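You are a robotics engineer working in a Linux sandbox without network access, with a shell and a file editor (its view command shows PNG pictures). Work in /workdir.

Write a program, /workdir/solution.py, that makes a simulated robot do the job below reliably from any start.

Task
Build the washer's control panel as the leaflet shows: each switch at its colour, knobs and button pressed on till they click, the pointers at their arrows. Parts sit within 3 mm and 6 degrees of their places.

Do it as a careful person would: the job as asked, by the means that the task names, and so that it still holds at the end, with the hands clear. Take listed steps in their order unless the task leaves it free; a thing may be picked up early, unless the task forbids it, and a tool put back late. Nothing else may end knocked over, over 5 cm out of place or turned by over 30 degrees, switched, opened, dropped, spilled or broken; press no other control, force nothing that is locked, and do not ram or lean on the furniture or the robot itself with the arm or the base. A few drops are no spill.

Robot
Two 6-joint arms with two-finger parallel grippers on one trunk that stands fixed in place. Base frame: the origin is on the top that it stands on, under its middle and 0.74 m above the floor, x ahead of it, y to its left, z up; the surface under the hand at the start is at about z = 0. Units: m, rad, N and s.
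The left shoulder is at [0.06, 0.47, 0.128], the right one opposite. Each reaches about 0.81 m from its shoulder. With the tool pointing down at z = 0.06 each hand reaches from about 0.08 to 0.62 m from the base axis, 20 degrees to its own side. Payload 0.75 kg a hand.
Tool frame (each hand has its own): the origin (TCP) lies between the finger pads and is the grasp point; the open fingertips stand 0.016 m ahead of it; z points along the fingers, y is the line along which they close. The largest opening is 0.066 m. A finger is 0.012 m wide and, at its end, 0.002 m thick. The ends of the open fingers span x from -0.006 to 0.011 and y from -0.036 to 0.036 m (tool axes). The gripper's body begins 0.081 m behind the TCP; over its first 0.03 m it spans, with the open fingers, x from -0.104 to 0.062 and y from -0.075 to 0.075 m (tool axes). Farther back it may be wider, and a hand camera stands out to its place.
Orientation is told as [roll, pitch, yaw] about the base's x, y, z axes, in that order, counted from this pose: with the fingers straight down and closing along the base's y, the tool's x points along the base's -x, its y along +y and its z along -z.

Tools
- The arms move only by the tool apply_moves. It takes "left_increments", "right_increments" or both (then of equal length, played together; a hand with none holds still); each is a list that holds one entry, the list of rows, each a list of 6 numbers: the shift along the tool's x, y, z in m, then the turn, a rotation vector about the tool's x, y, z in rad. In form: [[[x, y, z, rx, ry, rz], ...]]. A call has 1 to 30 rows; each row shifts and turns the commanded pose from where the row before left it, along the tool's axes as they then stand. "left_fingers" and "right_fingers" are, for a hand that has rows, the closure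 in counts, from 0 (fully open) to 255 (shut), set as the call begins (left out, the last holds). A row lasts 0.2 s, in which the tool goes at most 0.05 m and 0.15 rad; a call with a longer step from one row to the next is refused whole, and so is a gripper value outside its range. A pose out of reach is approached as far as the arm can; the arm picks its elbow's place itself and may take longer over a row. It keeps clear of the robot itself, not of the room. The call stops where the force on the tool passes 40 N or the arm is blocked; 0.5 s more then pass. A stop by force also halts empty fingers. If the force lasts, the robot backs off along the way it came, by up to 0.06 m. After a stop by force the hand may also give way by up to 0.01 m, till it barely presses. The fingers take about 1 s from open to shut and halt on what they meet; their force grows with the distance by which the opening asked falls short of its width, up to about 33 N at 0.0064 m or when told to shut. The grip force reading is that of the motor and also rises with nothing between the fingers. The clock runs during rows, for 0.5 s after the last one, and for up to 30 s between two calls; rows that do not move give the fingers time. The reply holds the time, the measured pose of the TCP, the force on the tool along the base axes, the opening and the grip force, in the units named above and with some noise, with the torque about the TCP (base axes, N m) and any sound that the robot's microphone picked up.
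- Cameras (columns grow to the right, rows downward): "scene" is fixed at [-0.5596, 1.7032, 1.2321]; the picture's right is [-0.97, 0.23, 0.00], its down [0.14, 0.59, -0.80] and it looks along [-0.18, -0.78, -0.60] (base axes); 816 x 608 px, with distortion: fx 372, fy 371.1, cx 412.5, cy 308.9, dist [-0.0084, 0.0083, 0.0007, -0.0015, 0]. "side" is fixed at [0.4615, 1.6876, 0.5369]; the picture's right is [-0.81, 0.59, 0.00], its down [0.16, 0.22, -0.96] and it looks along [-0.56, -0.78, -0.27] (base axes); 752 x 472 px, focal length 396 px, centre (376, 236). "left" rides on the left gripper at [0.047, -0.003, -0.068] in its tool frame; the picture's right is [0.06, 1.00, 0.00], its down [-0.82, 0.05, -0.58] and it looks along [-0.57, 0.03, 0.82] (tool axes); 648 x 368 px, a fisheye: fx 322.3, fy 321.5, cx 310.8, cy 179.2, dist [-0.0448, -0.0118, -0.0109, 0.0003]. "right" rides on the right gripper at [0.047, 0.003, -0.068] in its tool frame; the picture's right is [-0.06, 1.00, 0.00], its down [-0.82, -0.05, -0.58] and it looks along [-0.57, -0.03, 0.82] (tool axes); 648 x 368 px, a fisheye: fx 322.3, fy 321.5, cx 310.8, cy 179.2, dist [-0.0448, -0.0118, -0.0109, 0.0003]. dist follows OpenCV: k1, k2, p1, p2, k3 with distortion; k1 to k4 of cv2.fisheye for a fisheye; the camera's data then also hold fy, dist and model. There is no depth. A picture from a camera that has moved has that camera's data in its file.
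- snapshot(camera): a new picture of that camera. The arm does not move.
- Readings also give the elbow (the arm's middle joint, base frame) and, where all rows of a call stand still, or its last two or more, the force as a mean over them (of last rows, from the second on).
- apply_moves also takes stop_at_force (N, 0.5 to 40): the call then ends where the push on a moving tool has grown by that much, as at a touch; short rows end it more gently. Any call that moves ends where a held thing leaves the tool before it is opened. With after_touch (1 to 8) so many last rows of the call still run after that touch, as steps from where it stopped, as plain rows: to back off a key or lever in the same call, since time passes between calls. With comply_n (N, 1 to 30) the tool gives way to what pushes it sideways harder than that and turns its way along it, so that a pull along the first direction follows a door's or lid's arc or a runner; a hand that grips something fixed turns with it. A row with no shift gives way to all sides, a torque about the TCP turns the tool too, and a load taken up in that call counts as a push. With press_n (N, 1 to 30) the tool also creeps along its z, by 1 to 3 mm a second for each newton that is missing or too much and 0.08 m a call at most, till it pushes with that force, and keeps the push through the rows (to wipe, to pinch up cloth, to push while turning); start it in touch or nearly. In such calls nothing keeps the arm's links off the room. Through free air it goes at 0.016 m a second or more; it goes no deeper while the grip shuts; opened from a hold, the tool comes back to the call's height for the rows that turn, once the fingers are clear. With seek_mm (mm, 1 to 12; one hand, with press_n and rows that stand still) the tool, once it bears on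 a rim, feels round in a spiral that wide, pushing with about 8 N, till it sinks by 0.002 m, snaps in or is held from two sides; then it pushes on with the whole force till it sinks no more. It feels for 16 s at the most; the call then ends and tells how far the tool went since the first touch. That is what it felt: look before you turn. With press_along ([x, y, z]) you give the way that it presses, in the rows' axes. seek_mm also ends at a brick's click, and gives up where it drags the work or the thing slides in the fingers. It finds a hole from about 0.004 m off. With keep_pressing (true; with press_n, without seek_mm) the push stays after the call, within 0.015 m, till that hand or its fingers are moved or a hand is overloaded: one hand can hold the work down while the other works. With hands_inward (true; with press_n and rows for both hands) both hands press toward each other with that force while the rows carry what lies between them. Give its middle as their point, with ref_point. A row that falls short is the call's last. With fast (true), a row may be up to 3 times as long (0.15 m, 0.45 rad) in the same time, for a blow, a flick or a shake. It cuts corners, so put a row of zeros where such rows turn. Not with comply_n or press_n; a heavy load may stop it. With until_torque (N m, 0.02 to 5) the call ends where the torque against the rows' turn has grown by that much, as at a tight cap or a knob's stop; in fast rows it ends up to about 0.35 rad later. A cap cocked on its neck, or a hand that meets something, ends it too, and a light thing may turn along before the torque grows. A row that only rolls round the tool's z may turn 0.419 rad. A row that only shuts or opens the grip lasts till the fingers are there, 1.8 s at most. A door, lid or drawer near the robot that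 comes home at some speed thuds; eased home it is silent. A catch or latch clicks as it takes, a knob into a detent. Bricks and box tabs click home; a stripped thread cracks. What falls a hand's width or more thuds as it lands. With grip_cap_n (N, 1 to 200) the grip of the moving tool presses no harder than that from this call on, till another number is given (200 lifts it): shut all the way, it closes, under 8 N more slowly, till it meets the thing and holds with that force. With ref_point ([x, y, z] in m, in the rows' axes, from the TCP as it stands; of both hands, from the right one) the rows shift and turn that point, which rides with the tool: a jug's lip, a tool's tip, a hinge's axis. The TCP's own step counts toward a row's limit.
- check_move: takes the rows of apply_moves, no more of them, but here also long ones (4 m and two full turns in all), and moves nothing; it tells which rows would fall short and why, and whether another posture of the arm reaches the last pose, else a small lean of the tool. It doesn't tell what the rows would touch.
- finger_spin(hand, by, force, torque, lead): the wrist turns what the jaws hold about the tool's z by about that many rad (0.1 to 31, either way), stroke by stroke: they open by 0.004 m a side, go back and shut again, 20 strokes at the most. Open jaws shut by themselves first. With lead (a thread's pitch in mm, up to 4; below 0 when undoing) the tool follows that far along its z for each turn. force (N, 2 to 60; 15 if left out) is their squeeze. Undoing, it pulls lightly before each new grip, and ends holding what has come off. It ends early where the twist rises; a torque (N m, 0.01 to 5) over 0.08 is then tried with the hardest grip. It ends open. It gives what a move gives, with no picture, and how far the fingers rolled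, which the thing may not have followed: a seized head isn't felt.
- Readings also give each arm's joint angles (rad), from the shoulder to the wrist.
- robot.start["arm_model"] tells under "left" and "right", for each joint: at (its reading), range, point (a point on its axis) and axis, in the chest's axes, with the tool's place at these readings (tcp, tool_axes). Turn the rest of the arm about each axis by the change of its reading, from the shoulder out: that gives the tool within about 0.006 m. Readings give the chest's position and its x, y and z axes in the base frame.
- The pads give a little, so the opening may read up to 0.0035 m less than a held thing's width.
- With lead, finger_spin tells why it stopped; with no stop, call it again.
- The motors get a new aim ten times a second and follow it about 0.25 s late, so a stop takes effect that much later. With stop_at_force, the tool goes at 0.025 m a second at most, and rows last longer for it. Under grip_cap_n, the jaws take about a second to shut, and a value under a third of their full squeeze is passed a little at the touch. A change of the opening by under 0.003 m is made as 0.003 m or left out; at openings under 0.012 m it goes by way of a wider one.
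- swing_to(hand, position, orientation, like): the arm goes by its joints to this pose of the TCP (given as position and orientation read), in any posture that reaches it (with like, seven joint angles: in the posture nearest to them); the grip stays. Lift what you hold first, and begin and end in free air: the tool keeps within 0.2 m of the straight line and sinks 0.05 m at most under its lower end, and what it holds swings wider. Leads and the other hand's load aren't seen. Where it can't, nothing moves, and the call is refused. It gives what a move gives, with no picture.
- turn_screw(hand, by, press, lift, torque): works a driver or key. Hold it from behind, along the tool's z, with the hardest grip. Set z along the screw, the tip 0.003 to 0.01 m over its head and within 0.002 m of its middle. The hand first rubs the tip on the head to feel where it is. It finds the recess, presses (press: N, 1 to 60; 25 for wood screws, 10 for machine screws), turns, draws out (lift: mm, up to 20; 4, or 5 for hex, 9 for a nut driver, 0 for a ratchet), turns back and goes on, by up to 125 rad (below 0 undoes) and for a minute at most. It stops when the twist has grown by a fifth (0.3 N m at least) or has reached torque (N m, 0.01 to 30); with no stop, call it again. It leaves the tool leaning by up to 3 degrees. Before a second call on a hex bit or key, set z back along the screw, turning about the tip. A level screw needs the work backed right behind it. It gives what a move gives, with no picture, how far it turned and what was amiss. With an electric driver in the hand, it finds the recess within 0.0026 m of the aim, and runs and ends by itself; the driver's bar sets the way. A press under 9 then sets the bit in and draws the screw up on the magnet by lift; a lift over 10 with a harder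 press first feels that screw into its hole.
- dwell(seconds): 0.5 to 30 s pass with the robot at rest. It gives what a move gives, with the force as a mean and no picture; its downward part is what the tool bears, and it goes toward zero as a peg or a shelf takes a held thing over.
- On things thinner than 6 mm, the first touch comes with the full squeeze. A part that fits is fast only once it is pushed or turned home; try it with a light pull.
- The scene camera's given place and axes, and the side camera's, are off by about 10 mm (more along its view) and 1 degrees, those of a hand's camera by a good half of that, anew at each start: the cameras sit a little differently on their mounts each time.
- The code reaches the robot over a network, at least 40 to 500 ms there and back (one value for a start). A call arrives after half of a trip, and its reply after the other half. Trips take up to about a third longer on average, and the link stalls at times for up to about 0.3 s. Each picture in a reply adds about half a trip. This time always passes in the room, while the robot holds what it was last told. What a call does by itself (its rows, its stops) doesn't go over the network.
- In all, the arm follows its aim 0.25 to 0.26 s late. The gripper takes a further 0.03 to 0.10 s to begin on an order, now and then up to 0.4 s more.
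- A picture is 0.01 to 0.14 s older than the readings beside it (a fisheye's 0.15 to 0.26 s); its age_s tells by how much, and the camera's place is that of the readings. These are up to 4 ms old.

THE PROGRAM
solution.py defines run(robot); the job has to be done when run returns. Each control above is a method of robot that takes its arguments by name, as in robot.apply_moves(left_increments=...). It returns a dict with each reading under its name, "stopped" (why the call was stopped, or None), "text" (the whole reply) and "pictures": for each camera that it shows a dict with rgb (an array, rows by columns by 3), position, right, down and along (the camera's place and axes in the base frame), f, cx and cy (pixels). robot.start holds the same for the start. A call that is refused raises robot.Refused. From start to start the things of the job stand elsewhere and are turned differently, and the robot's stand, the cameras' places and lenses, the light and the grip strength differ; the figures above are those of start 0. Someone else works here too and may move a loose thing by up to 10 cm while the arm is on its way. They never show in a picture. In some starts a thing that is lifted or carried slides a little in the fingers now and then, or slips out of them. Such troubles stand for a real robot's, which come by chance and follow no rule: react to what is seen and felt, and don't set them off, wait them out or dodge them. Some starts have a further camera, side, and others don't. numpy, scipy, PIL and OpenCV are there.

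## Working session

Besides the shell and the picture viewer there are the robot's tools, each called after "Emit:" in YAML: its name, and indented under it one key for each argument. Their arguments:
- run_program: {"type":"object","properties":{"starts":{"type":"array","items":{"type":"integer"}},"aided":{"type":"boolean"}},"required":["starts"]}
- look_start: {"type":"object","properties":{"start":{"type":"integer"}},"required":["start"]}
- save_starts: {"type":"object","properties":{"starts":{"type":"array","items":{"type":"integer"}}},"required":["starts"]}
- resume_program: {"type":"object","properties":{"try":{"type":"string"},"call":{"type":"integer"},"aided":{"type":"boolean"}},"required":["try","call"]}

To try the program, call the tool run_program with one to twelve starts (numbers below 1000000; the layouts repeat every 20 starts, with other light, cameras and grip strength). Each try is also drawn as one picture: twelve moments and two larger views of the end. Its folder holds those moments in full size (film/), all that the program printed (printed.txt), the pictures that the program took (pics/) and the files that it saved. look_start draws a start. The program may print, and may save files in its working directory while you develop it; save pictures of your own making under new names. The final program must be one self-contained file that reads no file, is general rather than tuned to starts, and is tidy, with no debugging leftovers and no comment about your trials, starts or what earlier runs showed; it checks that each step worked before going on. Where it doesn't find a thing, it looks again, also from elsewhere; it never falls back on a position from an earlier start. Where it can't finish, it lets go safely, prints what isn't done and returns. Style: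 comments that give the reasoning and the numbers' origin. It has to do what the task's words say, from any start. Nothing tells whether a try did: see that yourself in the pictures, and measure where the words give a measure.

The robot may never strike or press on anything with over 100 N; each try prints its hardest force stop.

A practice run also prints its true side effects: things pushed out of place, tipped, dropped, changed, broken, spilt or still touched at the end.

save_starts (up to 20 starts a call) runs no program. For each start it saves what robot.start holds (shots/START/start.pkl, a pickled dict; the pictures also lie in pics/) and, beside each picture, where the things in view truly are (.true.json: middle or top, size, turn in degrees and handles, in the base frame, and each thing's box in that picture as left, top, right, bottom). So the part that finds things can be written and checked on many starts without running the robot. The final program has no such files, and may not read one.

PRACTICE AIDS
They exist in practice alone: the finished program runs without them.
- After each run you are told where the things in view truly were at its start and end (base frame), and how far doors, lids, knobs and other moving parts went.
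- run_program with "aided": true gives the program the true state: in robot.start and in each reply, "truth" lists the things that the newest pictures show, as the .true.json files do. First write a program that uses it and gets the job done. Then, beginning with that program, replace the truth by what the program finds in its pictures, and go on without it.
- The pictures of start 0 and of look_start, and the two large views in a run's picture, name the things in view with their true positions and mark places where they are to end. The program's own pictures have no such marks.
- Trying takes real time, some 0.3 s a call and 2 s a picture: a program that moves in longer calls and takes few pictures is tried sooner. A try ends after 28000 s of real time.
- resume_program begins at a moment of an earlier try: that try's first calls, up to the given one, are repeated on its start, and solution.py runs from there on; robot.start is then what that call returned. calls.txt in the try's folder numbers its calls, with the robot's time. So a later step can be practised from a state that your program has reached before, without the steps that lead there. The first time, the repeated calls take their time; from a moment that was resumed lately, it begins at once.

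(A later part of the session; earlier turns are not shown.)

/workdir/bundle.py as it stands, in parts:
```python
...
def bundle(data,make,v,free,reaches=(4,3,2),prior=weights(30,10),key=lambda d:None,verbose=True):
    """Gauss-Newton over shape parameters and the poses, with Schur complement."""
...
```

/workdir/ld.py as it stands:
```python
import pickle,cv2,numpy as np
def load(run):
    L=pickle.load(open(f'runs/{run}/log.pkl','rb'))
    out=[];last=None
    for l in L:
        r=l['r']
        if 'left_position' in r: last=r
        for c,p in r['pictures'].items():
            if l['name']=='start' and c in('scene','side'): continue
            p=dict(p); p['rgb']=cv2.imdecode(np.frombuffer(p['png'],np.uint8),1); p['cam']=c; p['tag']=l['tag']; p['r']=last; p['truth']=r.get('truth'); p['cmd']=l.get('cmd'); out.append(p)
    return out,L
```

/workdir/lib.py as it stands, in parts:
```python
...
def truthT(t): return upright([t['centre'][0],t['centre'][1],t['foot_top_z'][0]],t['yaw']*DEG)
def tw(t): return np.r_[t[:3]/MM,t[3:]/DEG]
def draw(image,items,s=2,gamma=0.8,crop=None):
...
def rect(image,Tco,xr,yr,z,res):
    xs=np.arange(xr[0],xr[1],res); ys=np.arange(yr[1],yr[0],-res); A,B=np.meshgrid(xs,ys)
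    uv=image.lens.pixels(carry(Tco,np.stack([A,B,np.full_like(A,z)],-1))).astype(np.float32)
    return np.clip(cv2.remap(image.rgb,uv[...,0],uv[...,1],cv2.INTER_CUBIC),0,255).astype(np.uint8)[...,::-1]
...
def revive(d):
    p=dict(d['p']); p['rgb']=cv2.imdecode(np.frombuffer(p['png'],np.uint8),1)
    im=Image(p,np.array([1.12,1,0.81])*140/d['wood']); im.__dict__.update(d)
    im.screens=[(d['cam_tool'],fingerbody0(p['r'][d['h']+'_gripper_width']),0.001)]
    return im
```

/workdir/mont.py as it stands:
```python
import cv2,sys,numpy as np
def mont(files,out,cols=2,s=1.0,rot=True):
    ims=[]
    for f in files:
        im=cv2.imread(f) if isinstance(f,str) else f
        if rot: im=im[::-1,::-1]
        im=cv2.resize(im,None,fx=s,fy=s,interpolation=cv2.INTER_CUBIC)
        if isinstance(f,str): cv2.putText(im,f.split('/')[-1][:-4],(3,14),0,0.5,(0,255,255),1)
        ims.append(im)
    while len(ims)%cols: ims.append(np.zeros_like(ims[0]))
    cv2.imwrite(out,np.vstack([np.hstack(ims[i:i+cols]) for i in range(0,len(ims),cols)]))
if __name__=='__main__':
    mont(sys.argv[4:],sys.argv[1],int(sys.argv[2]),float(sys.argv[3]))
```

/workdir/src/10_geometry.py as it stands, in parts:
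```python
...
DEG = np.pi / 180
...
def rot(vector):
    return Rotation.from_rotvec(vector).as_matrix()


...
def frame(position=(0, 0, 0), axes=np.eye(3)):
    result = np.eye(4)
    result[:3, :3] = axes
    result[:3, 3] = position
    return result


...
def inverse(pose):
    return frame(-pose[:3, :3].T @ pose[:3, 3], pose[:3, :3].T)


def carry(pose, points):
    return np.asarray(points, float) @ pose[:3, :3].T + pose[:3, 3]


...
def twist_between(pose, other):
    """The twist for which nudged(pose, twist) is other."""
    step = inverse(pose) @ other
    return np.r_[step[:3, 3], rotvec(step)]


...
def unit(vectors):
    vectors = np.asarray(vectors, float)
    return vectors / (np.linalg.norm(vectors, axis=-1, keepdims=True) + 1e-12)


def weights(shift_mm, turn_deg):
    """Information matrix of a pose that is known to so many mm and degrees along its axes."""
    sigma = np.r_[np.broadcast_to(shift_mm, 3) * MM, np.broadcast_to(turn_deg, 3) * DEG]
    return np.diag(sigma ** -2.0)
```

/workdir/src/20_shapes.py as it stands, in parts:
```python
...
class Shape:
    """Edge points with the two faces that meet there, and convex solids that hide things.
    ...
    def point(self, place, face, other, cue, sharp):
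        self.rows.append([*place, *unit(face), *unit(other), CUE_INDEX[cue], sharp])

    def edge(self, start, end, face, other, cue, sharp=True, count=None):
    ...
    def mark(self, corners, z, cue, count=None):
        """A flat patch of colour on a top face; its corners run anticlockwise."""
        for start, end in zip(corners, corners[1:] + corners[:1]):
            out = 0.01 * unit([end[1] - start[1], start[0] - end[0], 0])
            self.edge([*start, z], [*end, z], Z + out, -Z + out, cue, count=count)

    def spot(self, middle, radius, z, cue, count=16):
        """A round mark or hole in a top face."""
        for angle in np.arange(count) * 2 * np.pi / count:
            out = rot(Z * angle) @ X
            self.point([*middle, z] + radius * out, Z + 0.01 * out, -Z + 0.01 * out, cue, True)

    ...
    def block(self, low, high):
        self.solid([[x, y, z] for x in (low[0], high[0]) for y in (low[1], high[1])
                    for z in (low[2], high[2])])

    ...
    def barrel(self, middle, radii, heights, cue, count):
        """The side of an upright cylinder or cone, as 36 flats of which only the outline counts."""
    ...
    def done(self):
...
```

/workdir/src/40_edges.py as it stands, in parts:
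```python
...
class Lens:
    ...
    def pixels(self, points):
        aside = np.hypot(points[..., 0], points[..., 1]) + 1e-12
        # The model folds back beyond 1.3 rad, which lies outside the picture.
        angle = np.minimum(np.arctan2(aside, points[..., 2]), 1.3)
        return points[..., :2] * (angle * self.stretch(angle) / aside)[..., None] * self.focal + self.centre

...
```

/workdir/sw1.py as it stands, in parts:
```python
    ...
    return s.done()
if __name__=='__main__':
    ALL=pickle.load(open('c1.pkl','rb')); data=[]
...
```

View /workdir/v/a.png

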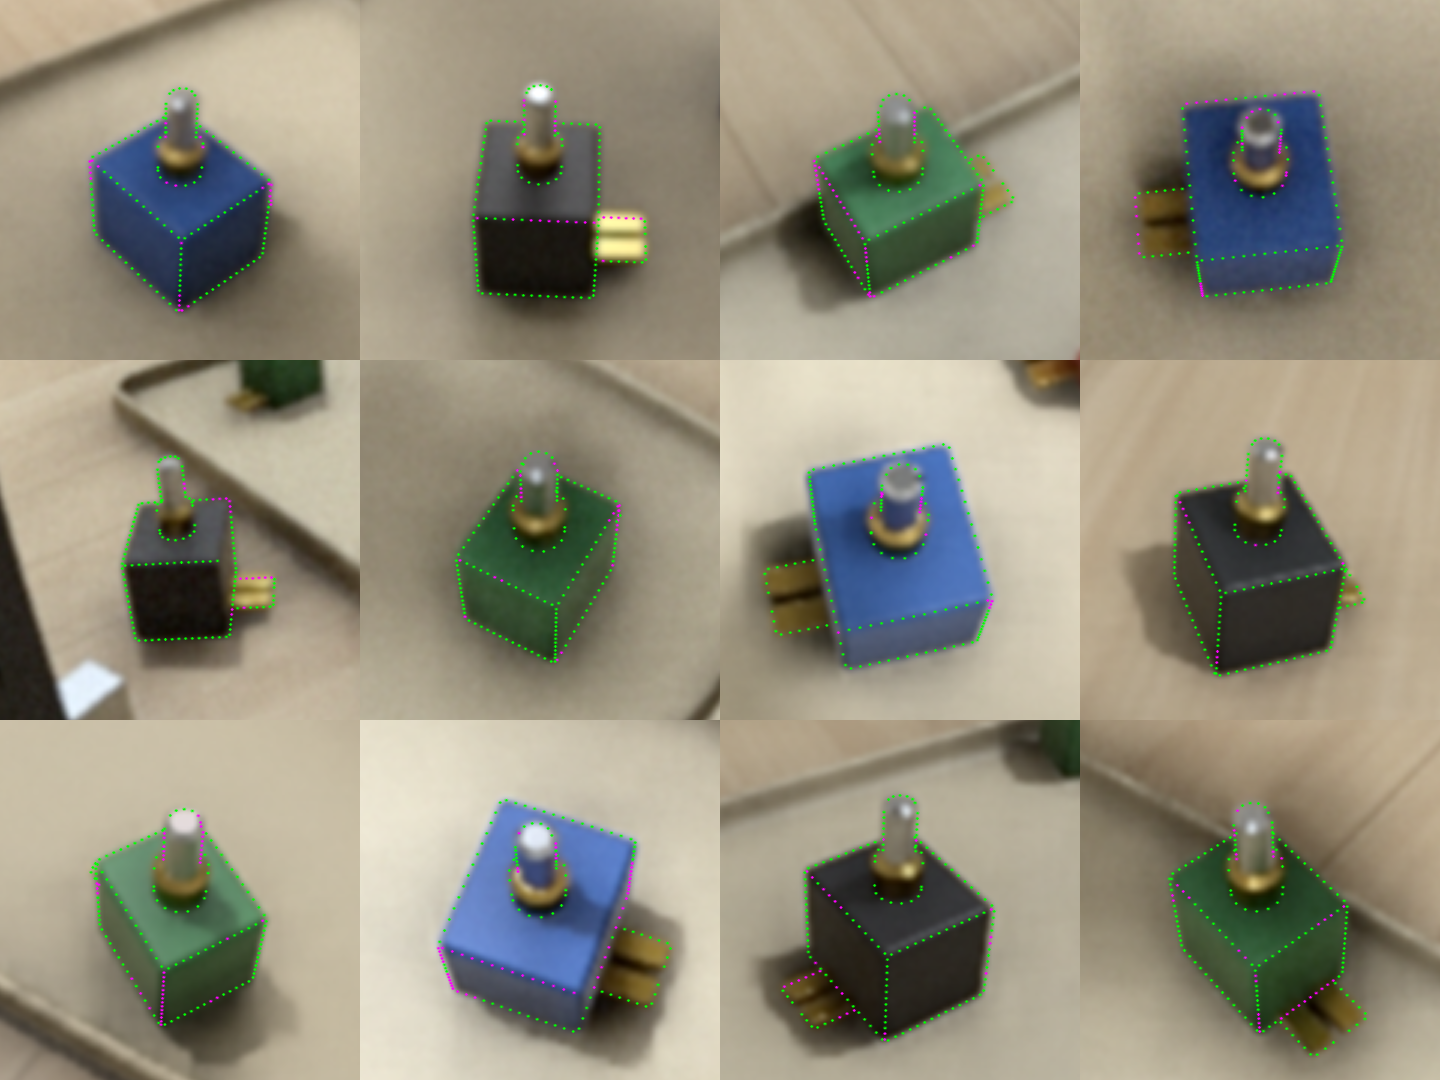

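```bash
cd /workdir && cat > t1.py <<'E'
from lib import *
ALL=pickle.load(open('c1.pkl','rb'))
out=[]
def crop(im,P,r=45,s=4.2):
    u=im.lens.pixels(carry(inverse(im.base_cam),P)); a=cv2.getRectSubPix(np.clip(im.rgb*1.2,0,255).astype(np.uint8),(2*r,2*r),tuple(map(float,u)))
    return cv2.resize((255*(a/255)**0.8).astype(np.uint8)[...,::-1],(300,300),interpolation=cv2.INTER_CUBIC)
for st in(1,6,16):
  D=[d for d in ALL[st] if 'knob' in d['tag'] or 'button' in d['tag']]
  for d in [D[i] for i in (0,1,7,8,13)]:
        im=revive(d); t=min([t for t in d['truth'] if t['name']==d['tag']],key=lambda t:np.linalg.norm(im.lens.pixels(carry(inverse(im.base_cam),t['centre']))-[310,180])); out.append(crop(im,t['centre'],52))
mont(out,'v/a.png',5)
out=[]
for st,i in((6,0),(3,0),(1,1)):
    d=[d for d in ALL[st] if d['tag']=='fascia'][i]; im=revive(d); t=[t for t in d['truth'] if 'fascia' in t['name']][0]; print(t)
    out.append(rect(im,inverse(im.base_cam)@truthT(t),(-.15,.15),(-.05,.05),0.004,0.0002))
cv2.imwrite('v/b.png',np.vstack(out[:2]))
E
python3 t1.py
```

```text
{'name': 'printed fascia', 'centre': [0.395, -0.46, 0.025], 'size': [0.28, 0.084, 0.021], 'yaw': -3.0, 'tilt': 0, 'foot_top_z': [0.014, 0.035], 'handles': [[0.397, -0.421, 0.027]]}
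{'name': 'printed fascia', 'centre': [0.274, -0.334, 0.024], 'size': [0.28, 0.084, 0.021], 'yaw': -174.0, 'tilt': 14, 'foot_top_z': [0.0, 0.049], 'handles': [[0.279, -0.372, 0.017]]}
{'name': 'printed fascia', 'centre': [0.448, -0.365, 0.024], 'size': [0.28, 0.084, 0.021], 'yaw': -149.0, 'tilt': 1, 'foot_top_z': [0.012, 0.037], 'handles': [[0.468, -0.398, 0.027]]}
```

View /workdir/v/a.png

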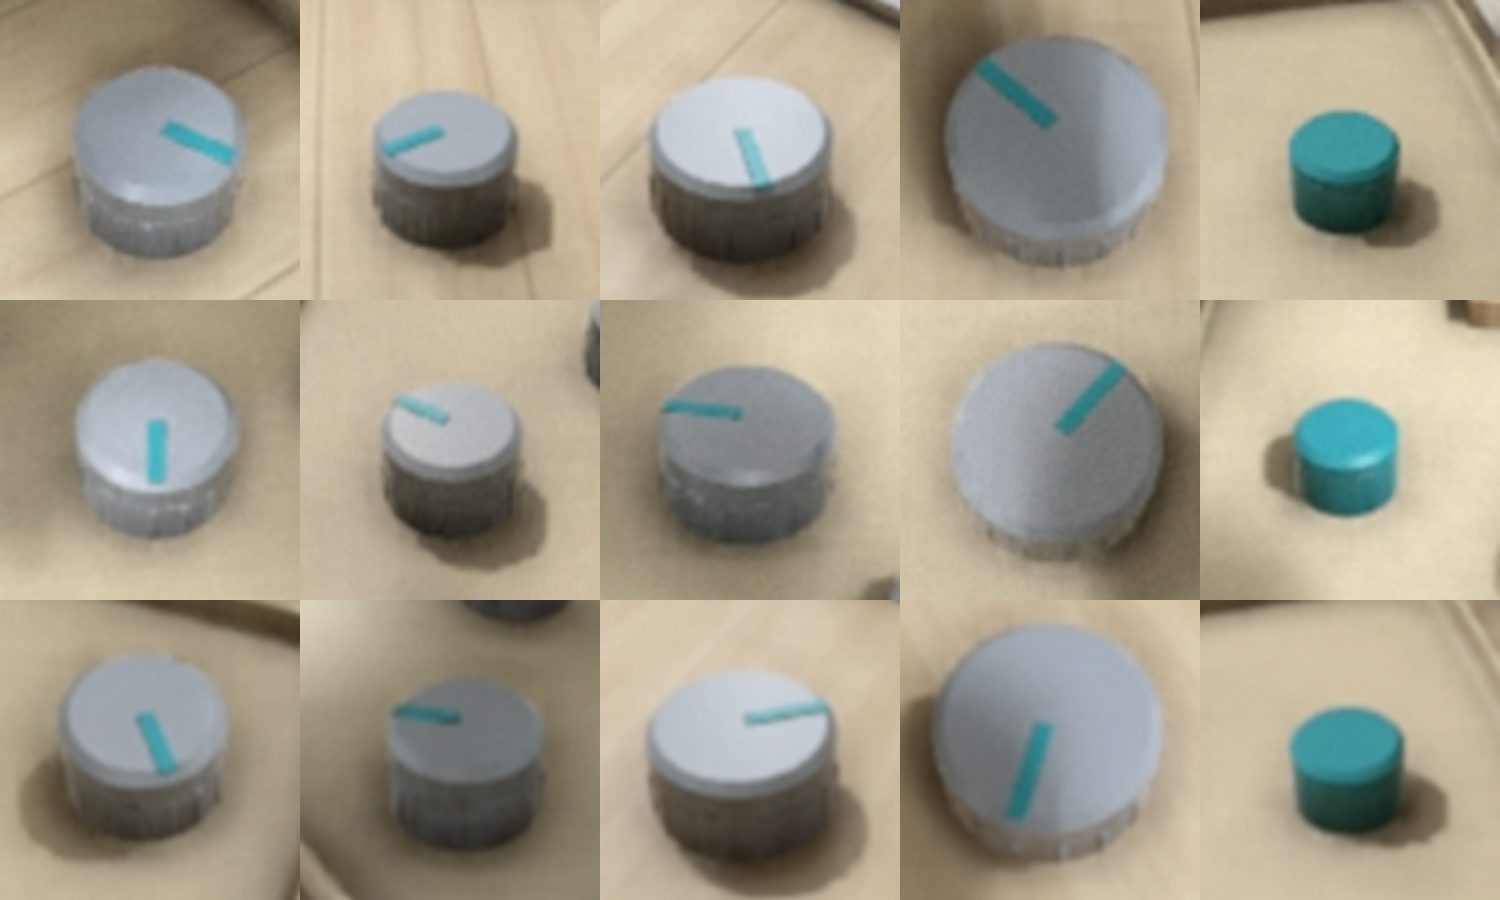

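View /workdir/v/b.png

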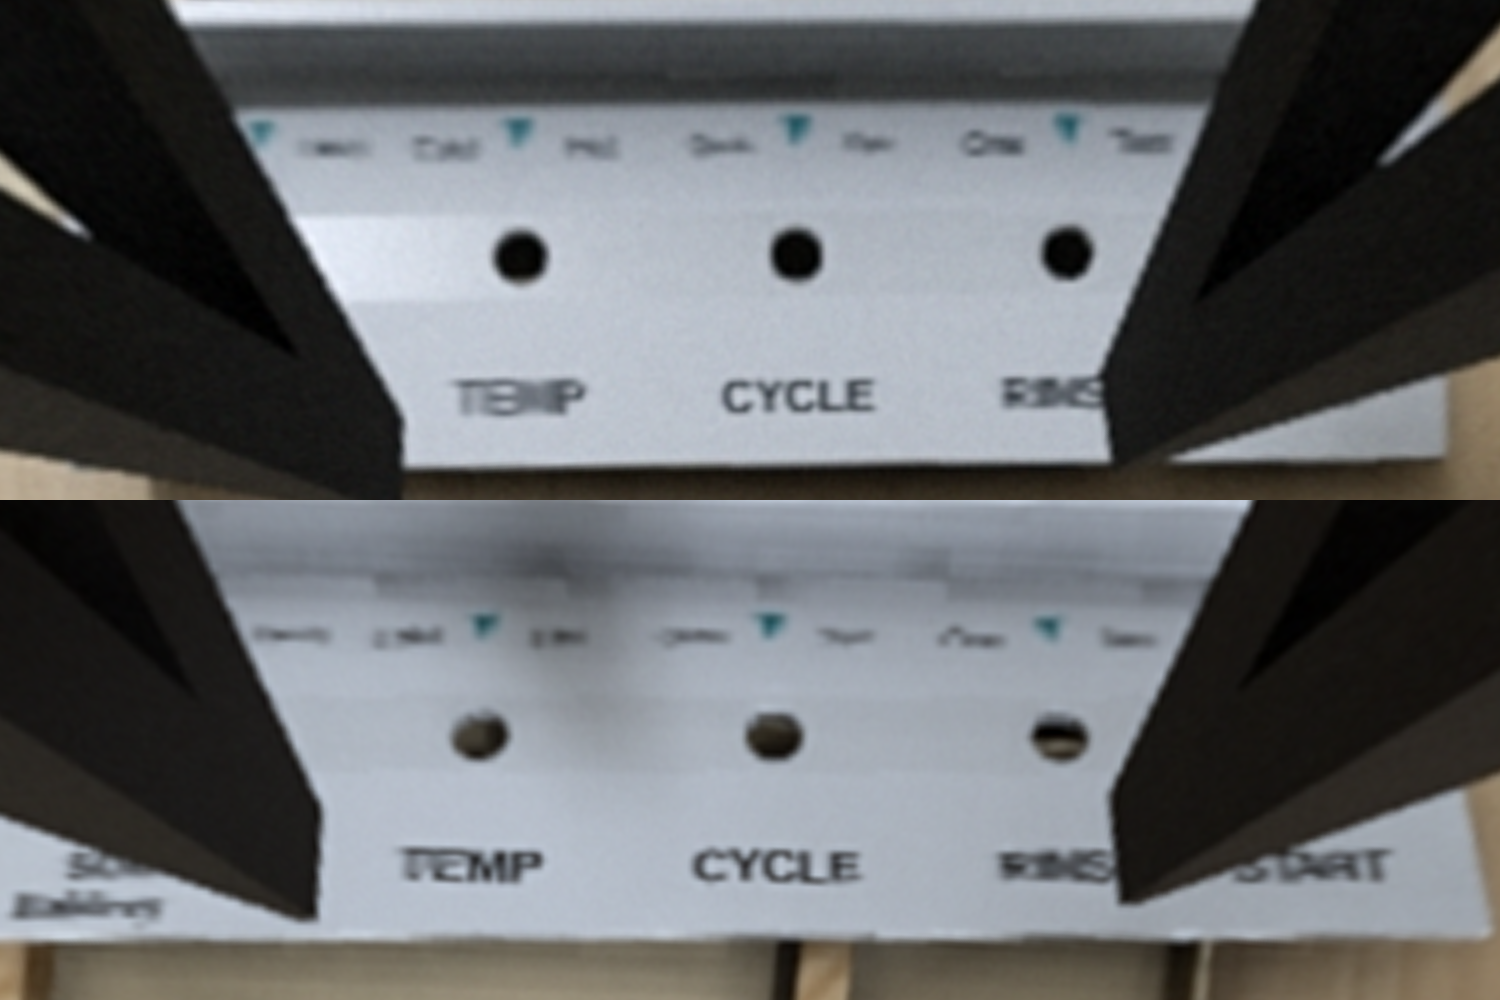

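```bash
cd /workdir && cat > kn1.py <<'E'
from bundle import *
v0=dict(rs=14.2,rl=18.2,rb=11,h=19.5,hb=16,bev=1.5,bevz=1.5,bevb=1,pw=1.4,p0=1,p1=1.5,pz=0.3,foot=0)
def knob(v,c):
    s=Shape(); r=v[{'small':'rs','large':'rl','start':'rb'}[c]]; b=c=='start'; h=v['hb' if b else 'h']; cue='teal' if b else 'grey'
    bev=v['bevb'] if b else v['bev']; bz=bev if b else v['bevz']
    s.barrel((0,0),(r,r),(0,h-bz),cue,10); s.barrel((0,0),(r,r-bev),(h-bz,h),cue,0)
    for a in np.arange(60)*6*DEG:
        o=rot(Z*a)@X; slope=unit(o*bz+Z*bev)
        s.point((r-v['foot'])*o,o,-Z,cue,False); s.point(r*o+Z*(h-bz),o,slope,cue,False); s.point((r-bev)*o+Z*h,slope,Z,cue,False)
    if not b: s.mark([(-v['pw'],v['p0']),(v['pw'],v['p0']),(v['pw'],r-v['p1']),(-v['pw'],r-v['p1'])],h+v['pz'],'teal',count=8)
    return s.done()
if __name__=='__main__':
    ALL=pickle.load(open('c1.pkl','rb')); data=[]
    for st in ALL:
        for d in ALL[st]:
            if 'knob' in d['tag'] or 'button' in d['tag']:
                im=revive(d); t=min([t for t in d['truth'] if t['name']==d['tag']],key=lambda t:np.linalg.norm(im.lens.pixels(carry(inverse(im.base_cam),t['centre']))-[310,180]))
                c=d['tag'].split()[0]; P=inverse(im.base_cam)@truthT(t)
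                f=Fit(im,knob(v0,c),P,P,weights([4,4,2],[0.5,0.5,3]),(10,6,3,2))
                if f.match>0.4: data.append(dict(im=im,T=f.pose,c=c,prior=P,W=weights([4,4,2],[0.3,0.3,3]),st=st))
                im.rgb=im.smooth
                print('%.2f'%f.match,end=' ')
    v=bundle(data,knob,v0,[k for k in v0 if k not in('rl','pz')],key=lambda d:d['c'],reaches=(4,3,2,2))
    for c in('small','large','start'):
        E=np.array([tw(twist_between(d['prior'],d['T'])) for d in data if d['c']==c]); print(c,E.mean(0),E.std(0))
    out=[]
    for d in data[1::5]:
        im=d['im']; u=im.lens.pixels(carry(d['T'],[0,0,0.01])).round().astype(int).clip(60,[580,300]); out.append(draw(im,[(knob(v,d['c']),d['T'])],2.5,crop=(u[0]-60,u[1]-60,u[0]+60,u[1]+60)))
    mont(out[:10],'v/a.png',5)
E
cat > fa1.py <<'E'
from bundle import *
v0=dict(x0=-100.14,x1=-47.81,x2=8.47,x3=63.63,x4=108.6,hy=0,hr=5.3,px=132.5,pr=3.5,L=140,f=-42,b=42,li=37.5,lz=21,t=3,ay0=22.5,ay1=29,aw=3.2)
def fascia(v):
    s=Shape(3); t=v['t']; L=v['L']
    for i in range(5):
        x=v['x%d'%i]; s.spot((x,v['hy']),v['hr'],t,'any',12)
        if i<4: s.mark([(x,v['ay0']),(x+v['aw'],v['ay1']),(x-v['aw'],v['ay1'])],t,'teal',count=3)
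    for sg in(-1,1):
        s.spot((sg*v['px'],v['hy']),v['pr'],t,'any',8)
        s.edge((sg*L,v['f'],t),(sg*L,v['li'],t),Z,sg*X,'grey',False,24); s.edge((sg*L,v['f'],0),(sg*L,v['b'],0),-Z,sg*X,'grey',False,24)
        s.edge((sg*L,v['li'],t),(sg*L,v['li'],v['lz']),-Y,sg*X,'grey',False,6); s.edge((sg*L,v['b'],0),(sg*L,v['b'],v['lz']),Y,sg*X,'grey',False,6)
    for y,z,a,b,sharp in((v['f'],t,Z,-Y,False),(v['f'],0,-Z,-Y,False),(v['li'],v['lz'],Z,-Y,True),(v['b'],v['lz'],Z,Y,True),(v['b'],0,-Z,Y,False)):
        s.edge((-L,y,z),(L,y,z),a,b,'grey',sharp,90)
    s.block((-L,v['f'],0),(L,v['b'],t)); s.block((-L,v['li'],0),(L,v['b'],v['lz']))
    return s.done()
def ftruth(t):
    return frame(t['centre'],rot(Z*t['yaw']*DEG)@rot(-X*t['tilt']*DEG))@frame([0,0,-0.0105])
if __name__=='__main__':
    ALL=pickle.load(open('c1.pkl','rb')); data=[]
    for st in ALL:
        for d in ALL[st]:
            if 'fascia' in d['tag'] or (d['tag']=='survey' and d['h']=='right'):
                im=revive(d); t=[t for t in d['truth'] if 'fascia' in t['name']]
                if not t: continue
                P=inverse(im.base_cam)@ftruth(t[0])
                f=Fit(im,fascia(v0),P,P,weights([4,4,3],[1,1,1]),(12,8,5,3,2))
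                if f.match>0.4: data.append(dict(im=im,T=f.pose,prior=P,W=weights([4,4,3],[1,1,1]),st=st))
                im.rgb=im.smooth
                print('%.2f'%f.match,end=' ')
    v=bundle(data,fascia,v0,[k for k in v0 if k not in('x0','x4','hy','t')],reaches=(4,3,2,2))
    E=np.array([tw(twist_between(d['prior'],d['T'])) for d in data]); print(E.mean(0),E.std(0))
    mont([draw(d['im'],[(fascia(v),d['T'])],1.15) for d in data[2::5][:6]],'v/b.png',2)
E
python3 kn1.py; python3 fa1.py
```

```text
0.83 0.66 0.68 0.75 0.71 0.77 0.82 0.69 0.77 0.77 0.70 0.69 0.85 0.90 0.85 0.72 0.79 0.66 0.71 0.68 0.78 0.84 0.61 0.70 0.70 0.62 0.79 0.87 0.91 0.78 0.88 0.71 0.74 0.84 0.68 0.72 0.68 0.87 0.73 0.66 0.76 0.73 0.89 0.81 0.85 0.77 0.77 0.71 0.73 0.62 0.82 0.78 0.66 0.79 0.78 0.71 0.64 0.90 0.83 0.77 rms 0.348 rs=14.39(0.05) rb=10.50(0.06) h=18.34(0.14) hb=15.34(0.75) bev=2.01(0.10) bevz=2.28(0.09) bevb=1.64(0.80) pw=1.52(0.02) p0=1.06(0.04) p1=0.94(0.05) foot=-0.15(0.06)
small [-0.39 -0.32 -0.18 -0.   -0.01  0.31] [0.93 1.84 0.98 0.04 0.02 0.53]
large [ 0.14 -0.45  0.77  0.    0.01 -0.14] [1.81 1.48 1.03 0.04 0.02 0.44]
start [ 0.81 -0.22 -0.39  0.01 -0.01  0.01] [2.37 1.75 0.99 0.01 0.01 0.06]
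0.80 0.87 0.78 0.82 0.74 0.79 0.77 0.84 0.76 0.74 0.75 0.83 0.82 0.80 0.76 0.73 0.79 0.82 0.86 0.82 0.84 0.85 0.87 0.82 0.76 0.86 0.74 0.77 0.73 0.73 0.73 0.82 rms 0.313 x1=-47.82(0.10) x2=8.17(0.10) x3=63.19(0.12) hr=5.16(0.03) px=132.26(0.15) pr=3.21(0.08) L=140.27(0.12) f=-41.86(0.06) b=41.83(0.08) li=35.99(0.08) lz=20.86(0.10) ay0=21.00(0.31) ay1=28.39(0.10) aw=3.91(0.17)
[ 0.51  0.91 -2.87 -0.16  0.45  0.28] [2.78 0.75 0.88 0.67 0.36 0.46]
```

View /workdir/v/b.png

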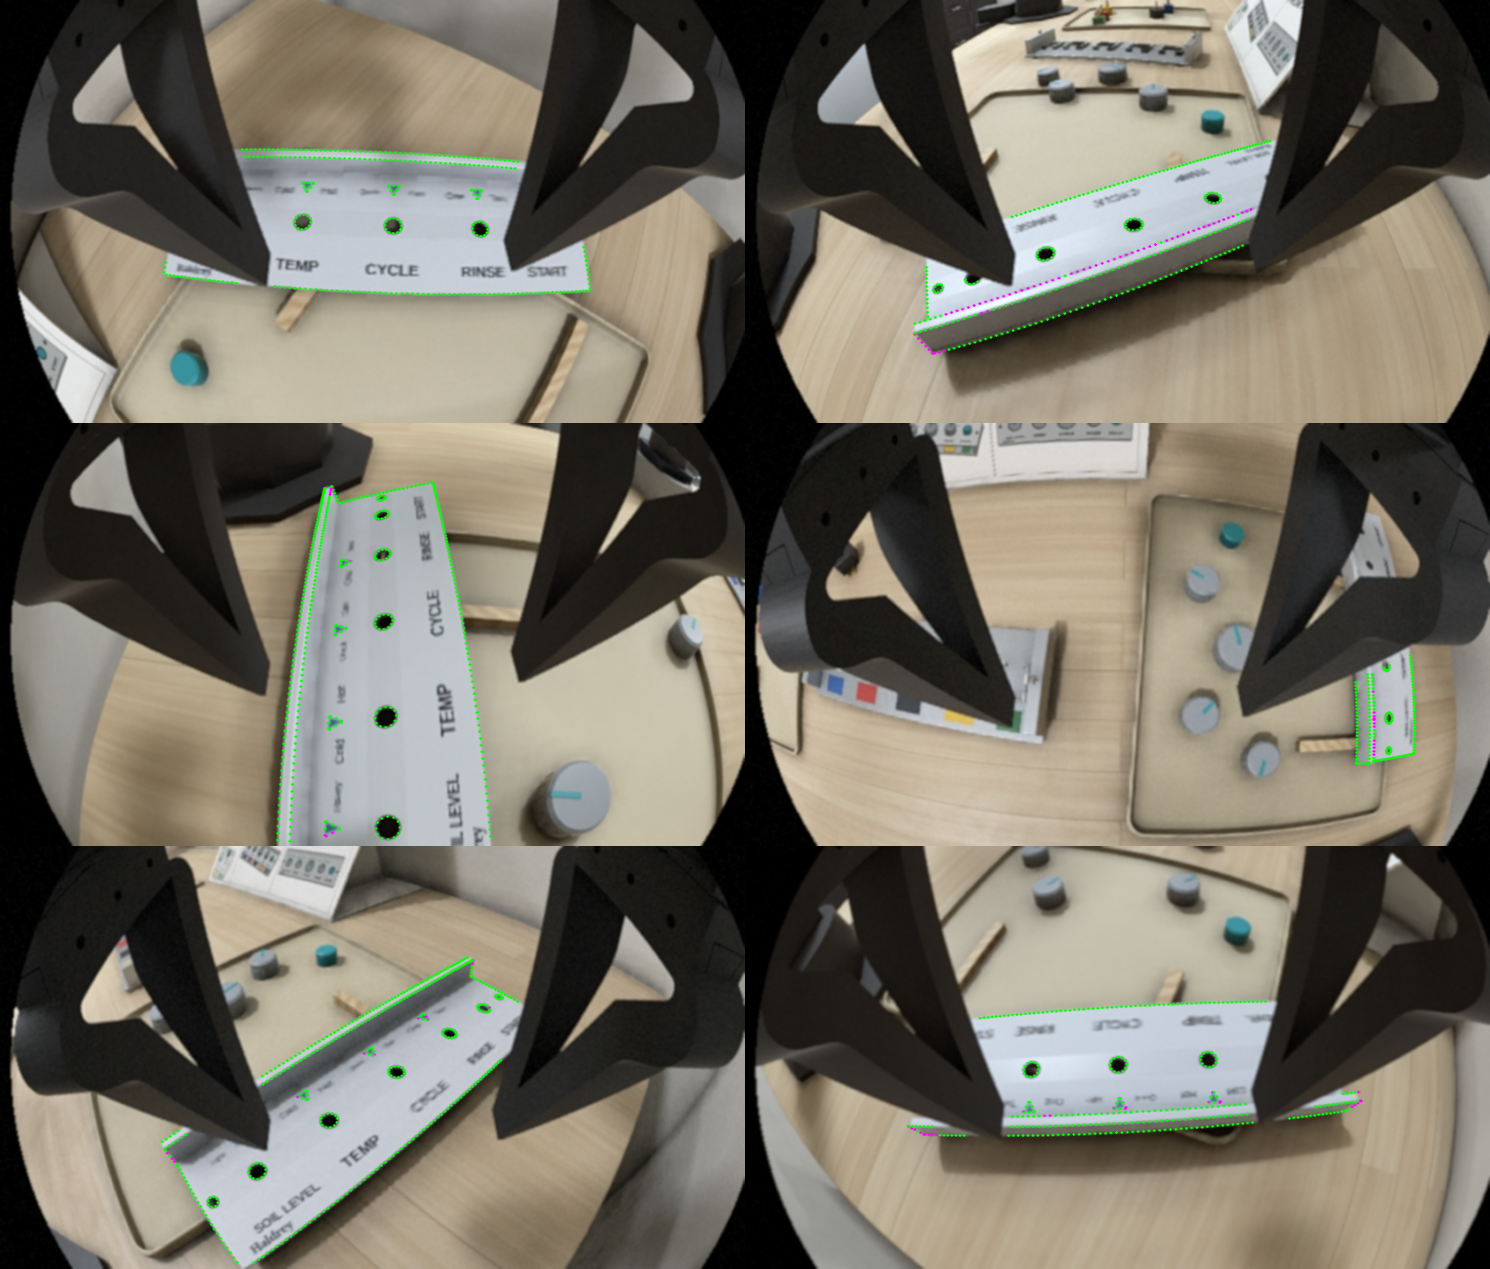

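```bash
cd /workdir && cat > ch4.py <<'E'
from bundle import *
COL=['blue','red','black','yellow','green']
_,v3=pickle.load(open('ch3.pkl','rb'))
v0={**v3,'zb':-2,'pin':14.5,'pif':-12.5,'piz':10,'ptz':38,'pr':3,'pt':35}
print({k:round(x,2) for k,x in v3.items()})
def chassis(v):
    s=Shape(); xs=[v['x%d'%i] for i in range(5)]
    for c,x in zip(COL,xs):
        h=v['hwg'] if c=='green' else v['hw']
        s.mark([(x-h,v['y0']),(x+h,v['y0']),(x+h,v['y1']),(x-h,v['y1'])],v['z0'],c,count=12)
        h=v['phg'] if c=='green' else v['ph']
        def ln(a,b,o,n): s.edge([*a,v['pz']],[*b,v['pz']],Z+.01*o,-Z+.01*o,'white',count=n)
        for sg in(-1,1):
            ln((x+sg*h,v['pf']),(x+sg*h,v['pb']),sg*X,16); ln((x+sg*h,v['pb']),(x+sg*8,v['pb']),Y,4)
        ln((x-h,v['pf']),(x+h,v['pf']),-Y,16)
        s.block((x-h,v['pf'],v['z0']),(x+h,v['pb'],v['pz']))
    for sg in(-1,1):
        y=v['hy'] if sg>0 else v['hy0']; s.edge((-136,y,v['z0']),(136,y,v['z0']),Z,sg*Y,'grey',count=80); s.edge((-136,y,v['zb']),(136,y,v['zb']),-Z,sg*Y,'grey',count=80)
        s.edge((sg*138,-45,v['zb']),(sg*138,45,v['zb']),-Z,sg*X,'grey',count=30)
        s.box((min(sg*v['wx'],sg*138),-v['wy'],v['z0']),(max(sg*v['wx'],sg*138),v['wy'],v['wz']),'grey',foot=False,count=16)
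        s.barrel((sg*v['px'],0),(v['pr'],v['pr']),(v['wz']+1,v['pt']),'any',4)
    return s.done()
if __name__=='__main__':
    ALL=pickle.load(open('c1.pkl','rb')); data=[]
    for st in ALL:
        for d in ALL[st]:
            if d['tag']=='chassis' and 'ch' in d:
                im=revive(d); im.rgb=im.smooth; data.append(dict(im=im,T=d['ch']))
    v=bundle(data,chassis,v0,[k for k in v3 if k not in('z0','pt')]+['zb'],reaches=(5,4,3,2,2))
    pickle.dump(v,open('ch4.pkl','wb'))
    mont([draw(d['im'],[(chassis(v),d['T'])],2.3,crop=(160,60,480,320)) for d in data[4::6][:4]],'v/b.png',2)
E
python3 ch4.py
```

```text
{'x0': np.float64(-100.14), 'x1': np.float64(-47.81), 'x2': np.float64(8.47), 'x3': np.float64(63.63), 'x4': np.float64(108.6), 'hw': np.float64(14.41), 'hwg': np.float64(10.3), 'y0': np.float64(-40.19), 'y1': np.float64(-22.25), 'z0': 4, 'wy': np.float64(39.61), 'wx': np.float64(127.32), 'wz': np.float64(30.81), 'ph': np.float64(17.64), 'phg': np.float64(13.63), 'pf': np.float64(-15.71), 'pb': np.float64(15.54), 'pz': np.float64(11.88), 'hy': np.float64(45.65), 'hy0': np.float64(-45.7), 'px': np.float64(132.57), 'pr': np.float64(2.97), 'pt': 39}
rms 0.329 x0=-100.19(0.06) x1=-48.08(0.05) x2=8.05(0.05) x3=63.16(0.05) x4=108.17(0.06) hw=14.36(0.02) hwg=10.15(0.05) y0=-39.92(0.04) y1=-22.07(0.04) wy=39.77(0.04) wx=127.53(0.06) wz=30.65(0.06) ph=17.73(0.02) phg=13.66(0.04) pf=-15.72(0.04) pb=15.77(0.04) pz=12.11(0.03) hy=45.94(0.04) hy0=-45.82(0.04) px=132.44(0.11) pr=3.05(0.07) zb=3.72(0.06)
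```

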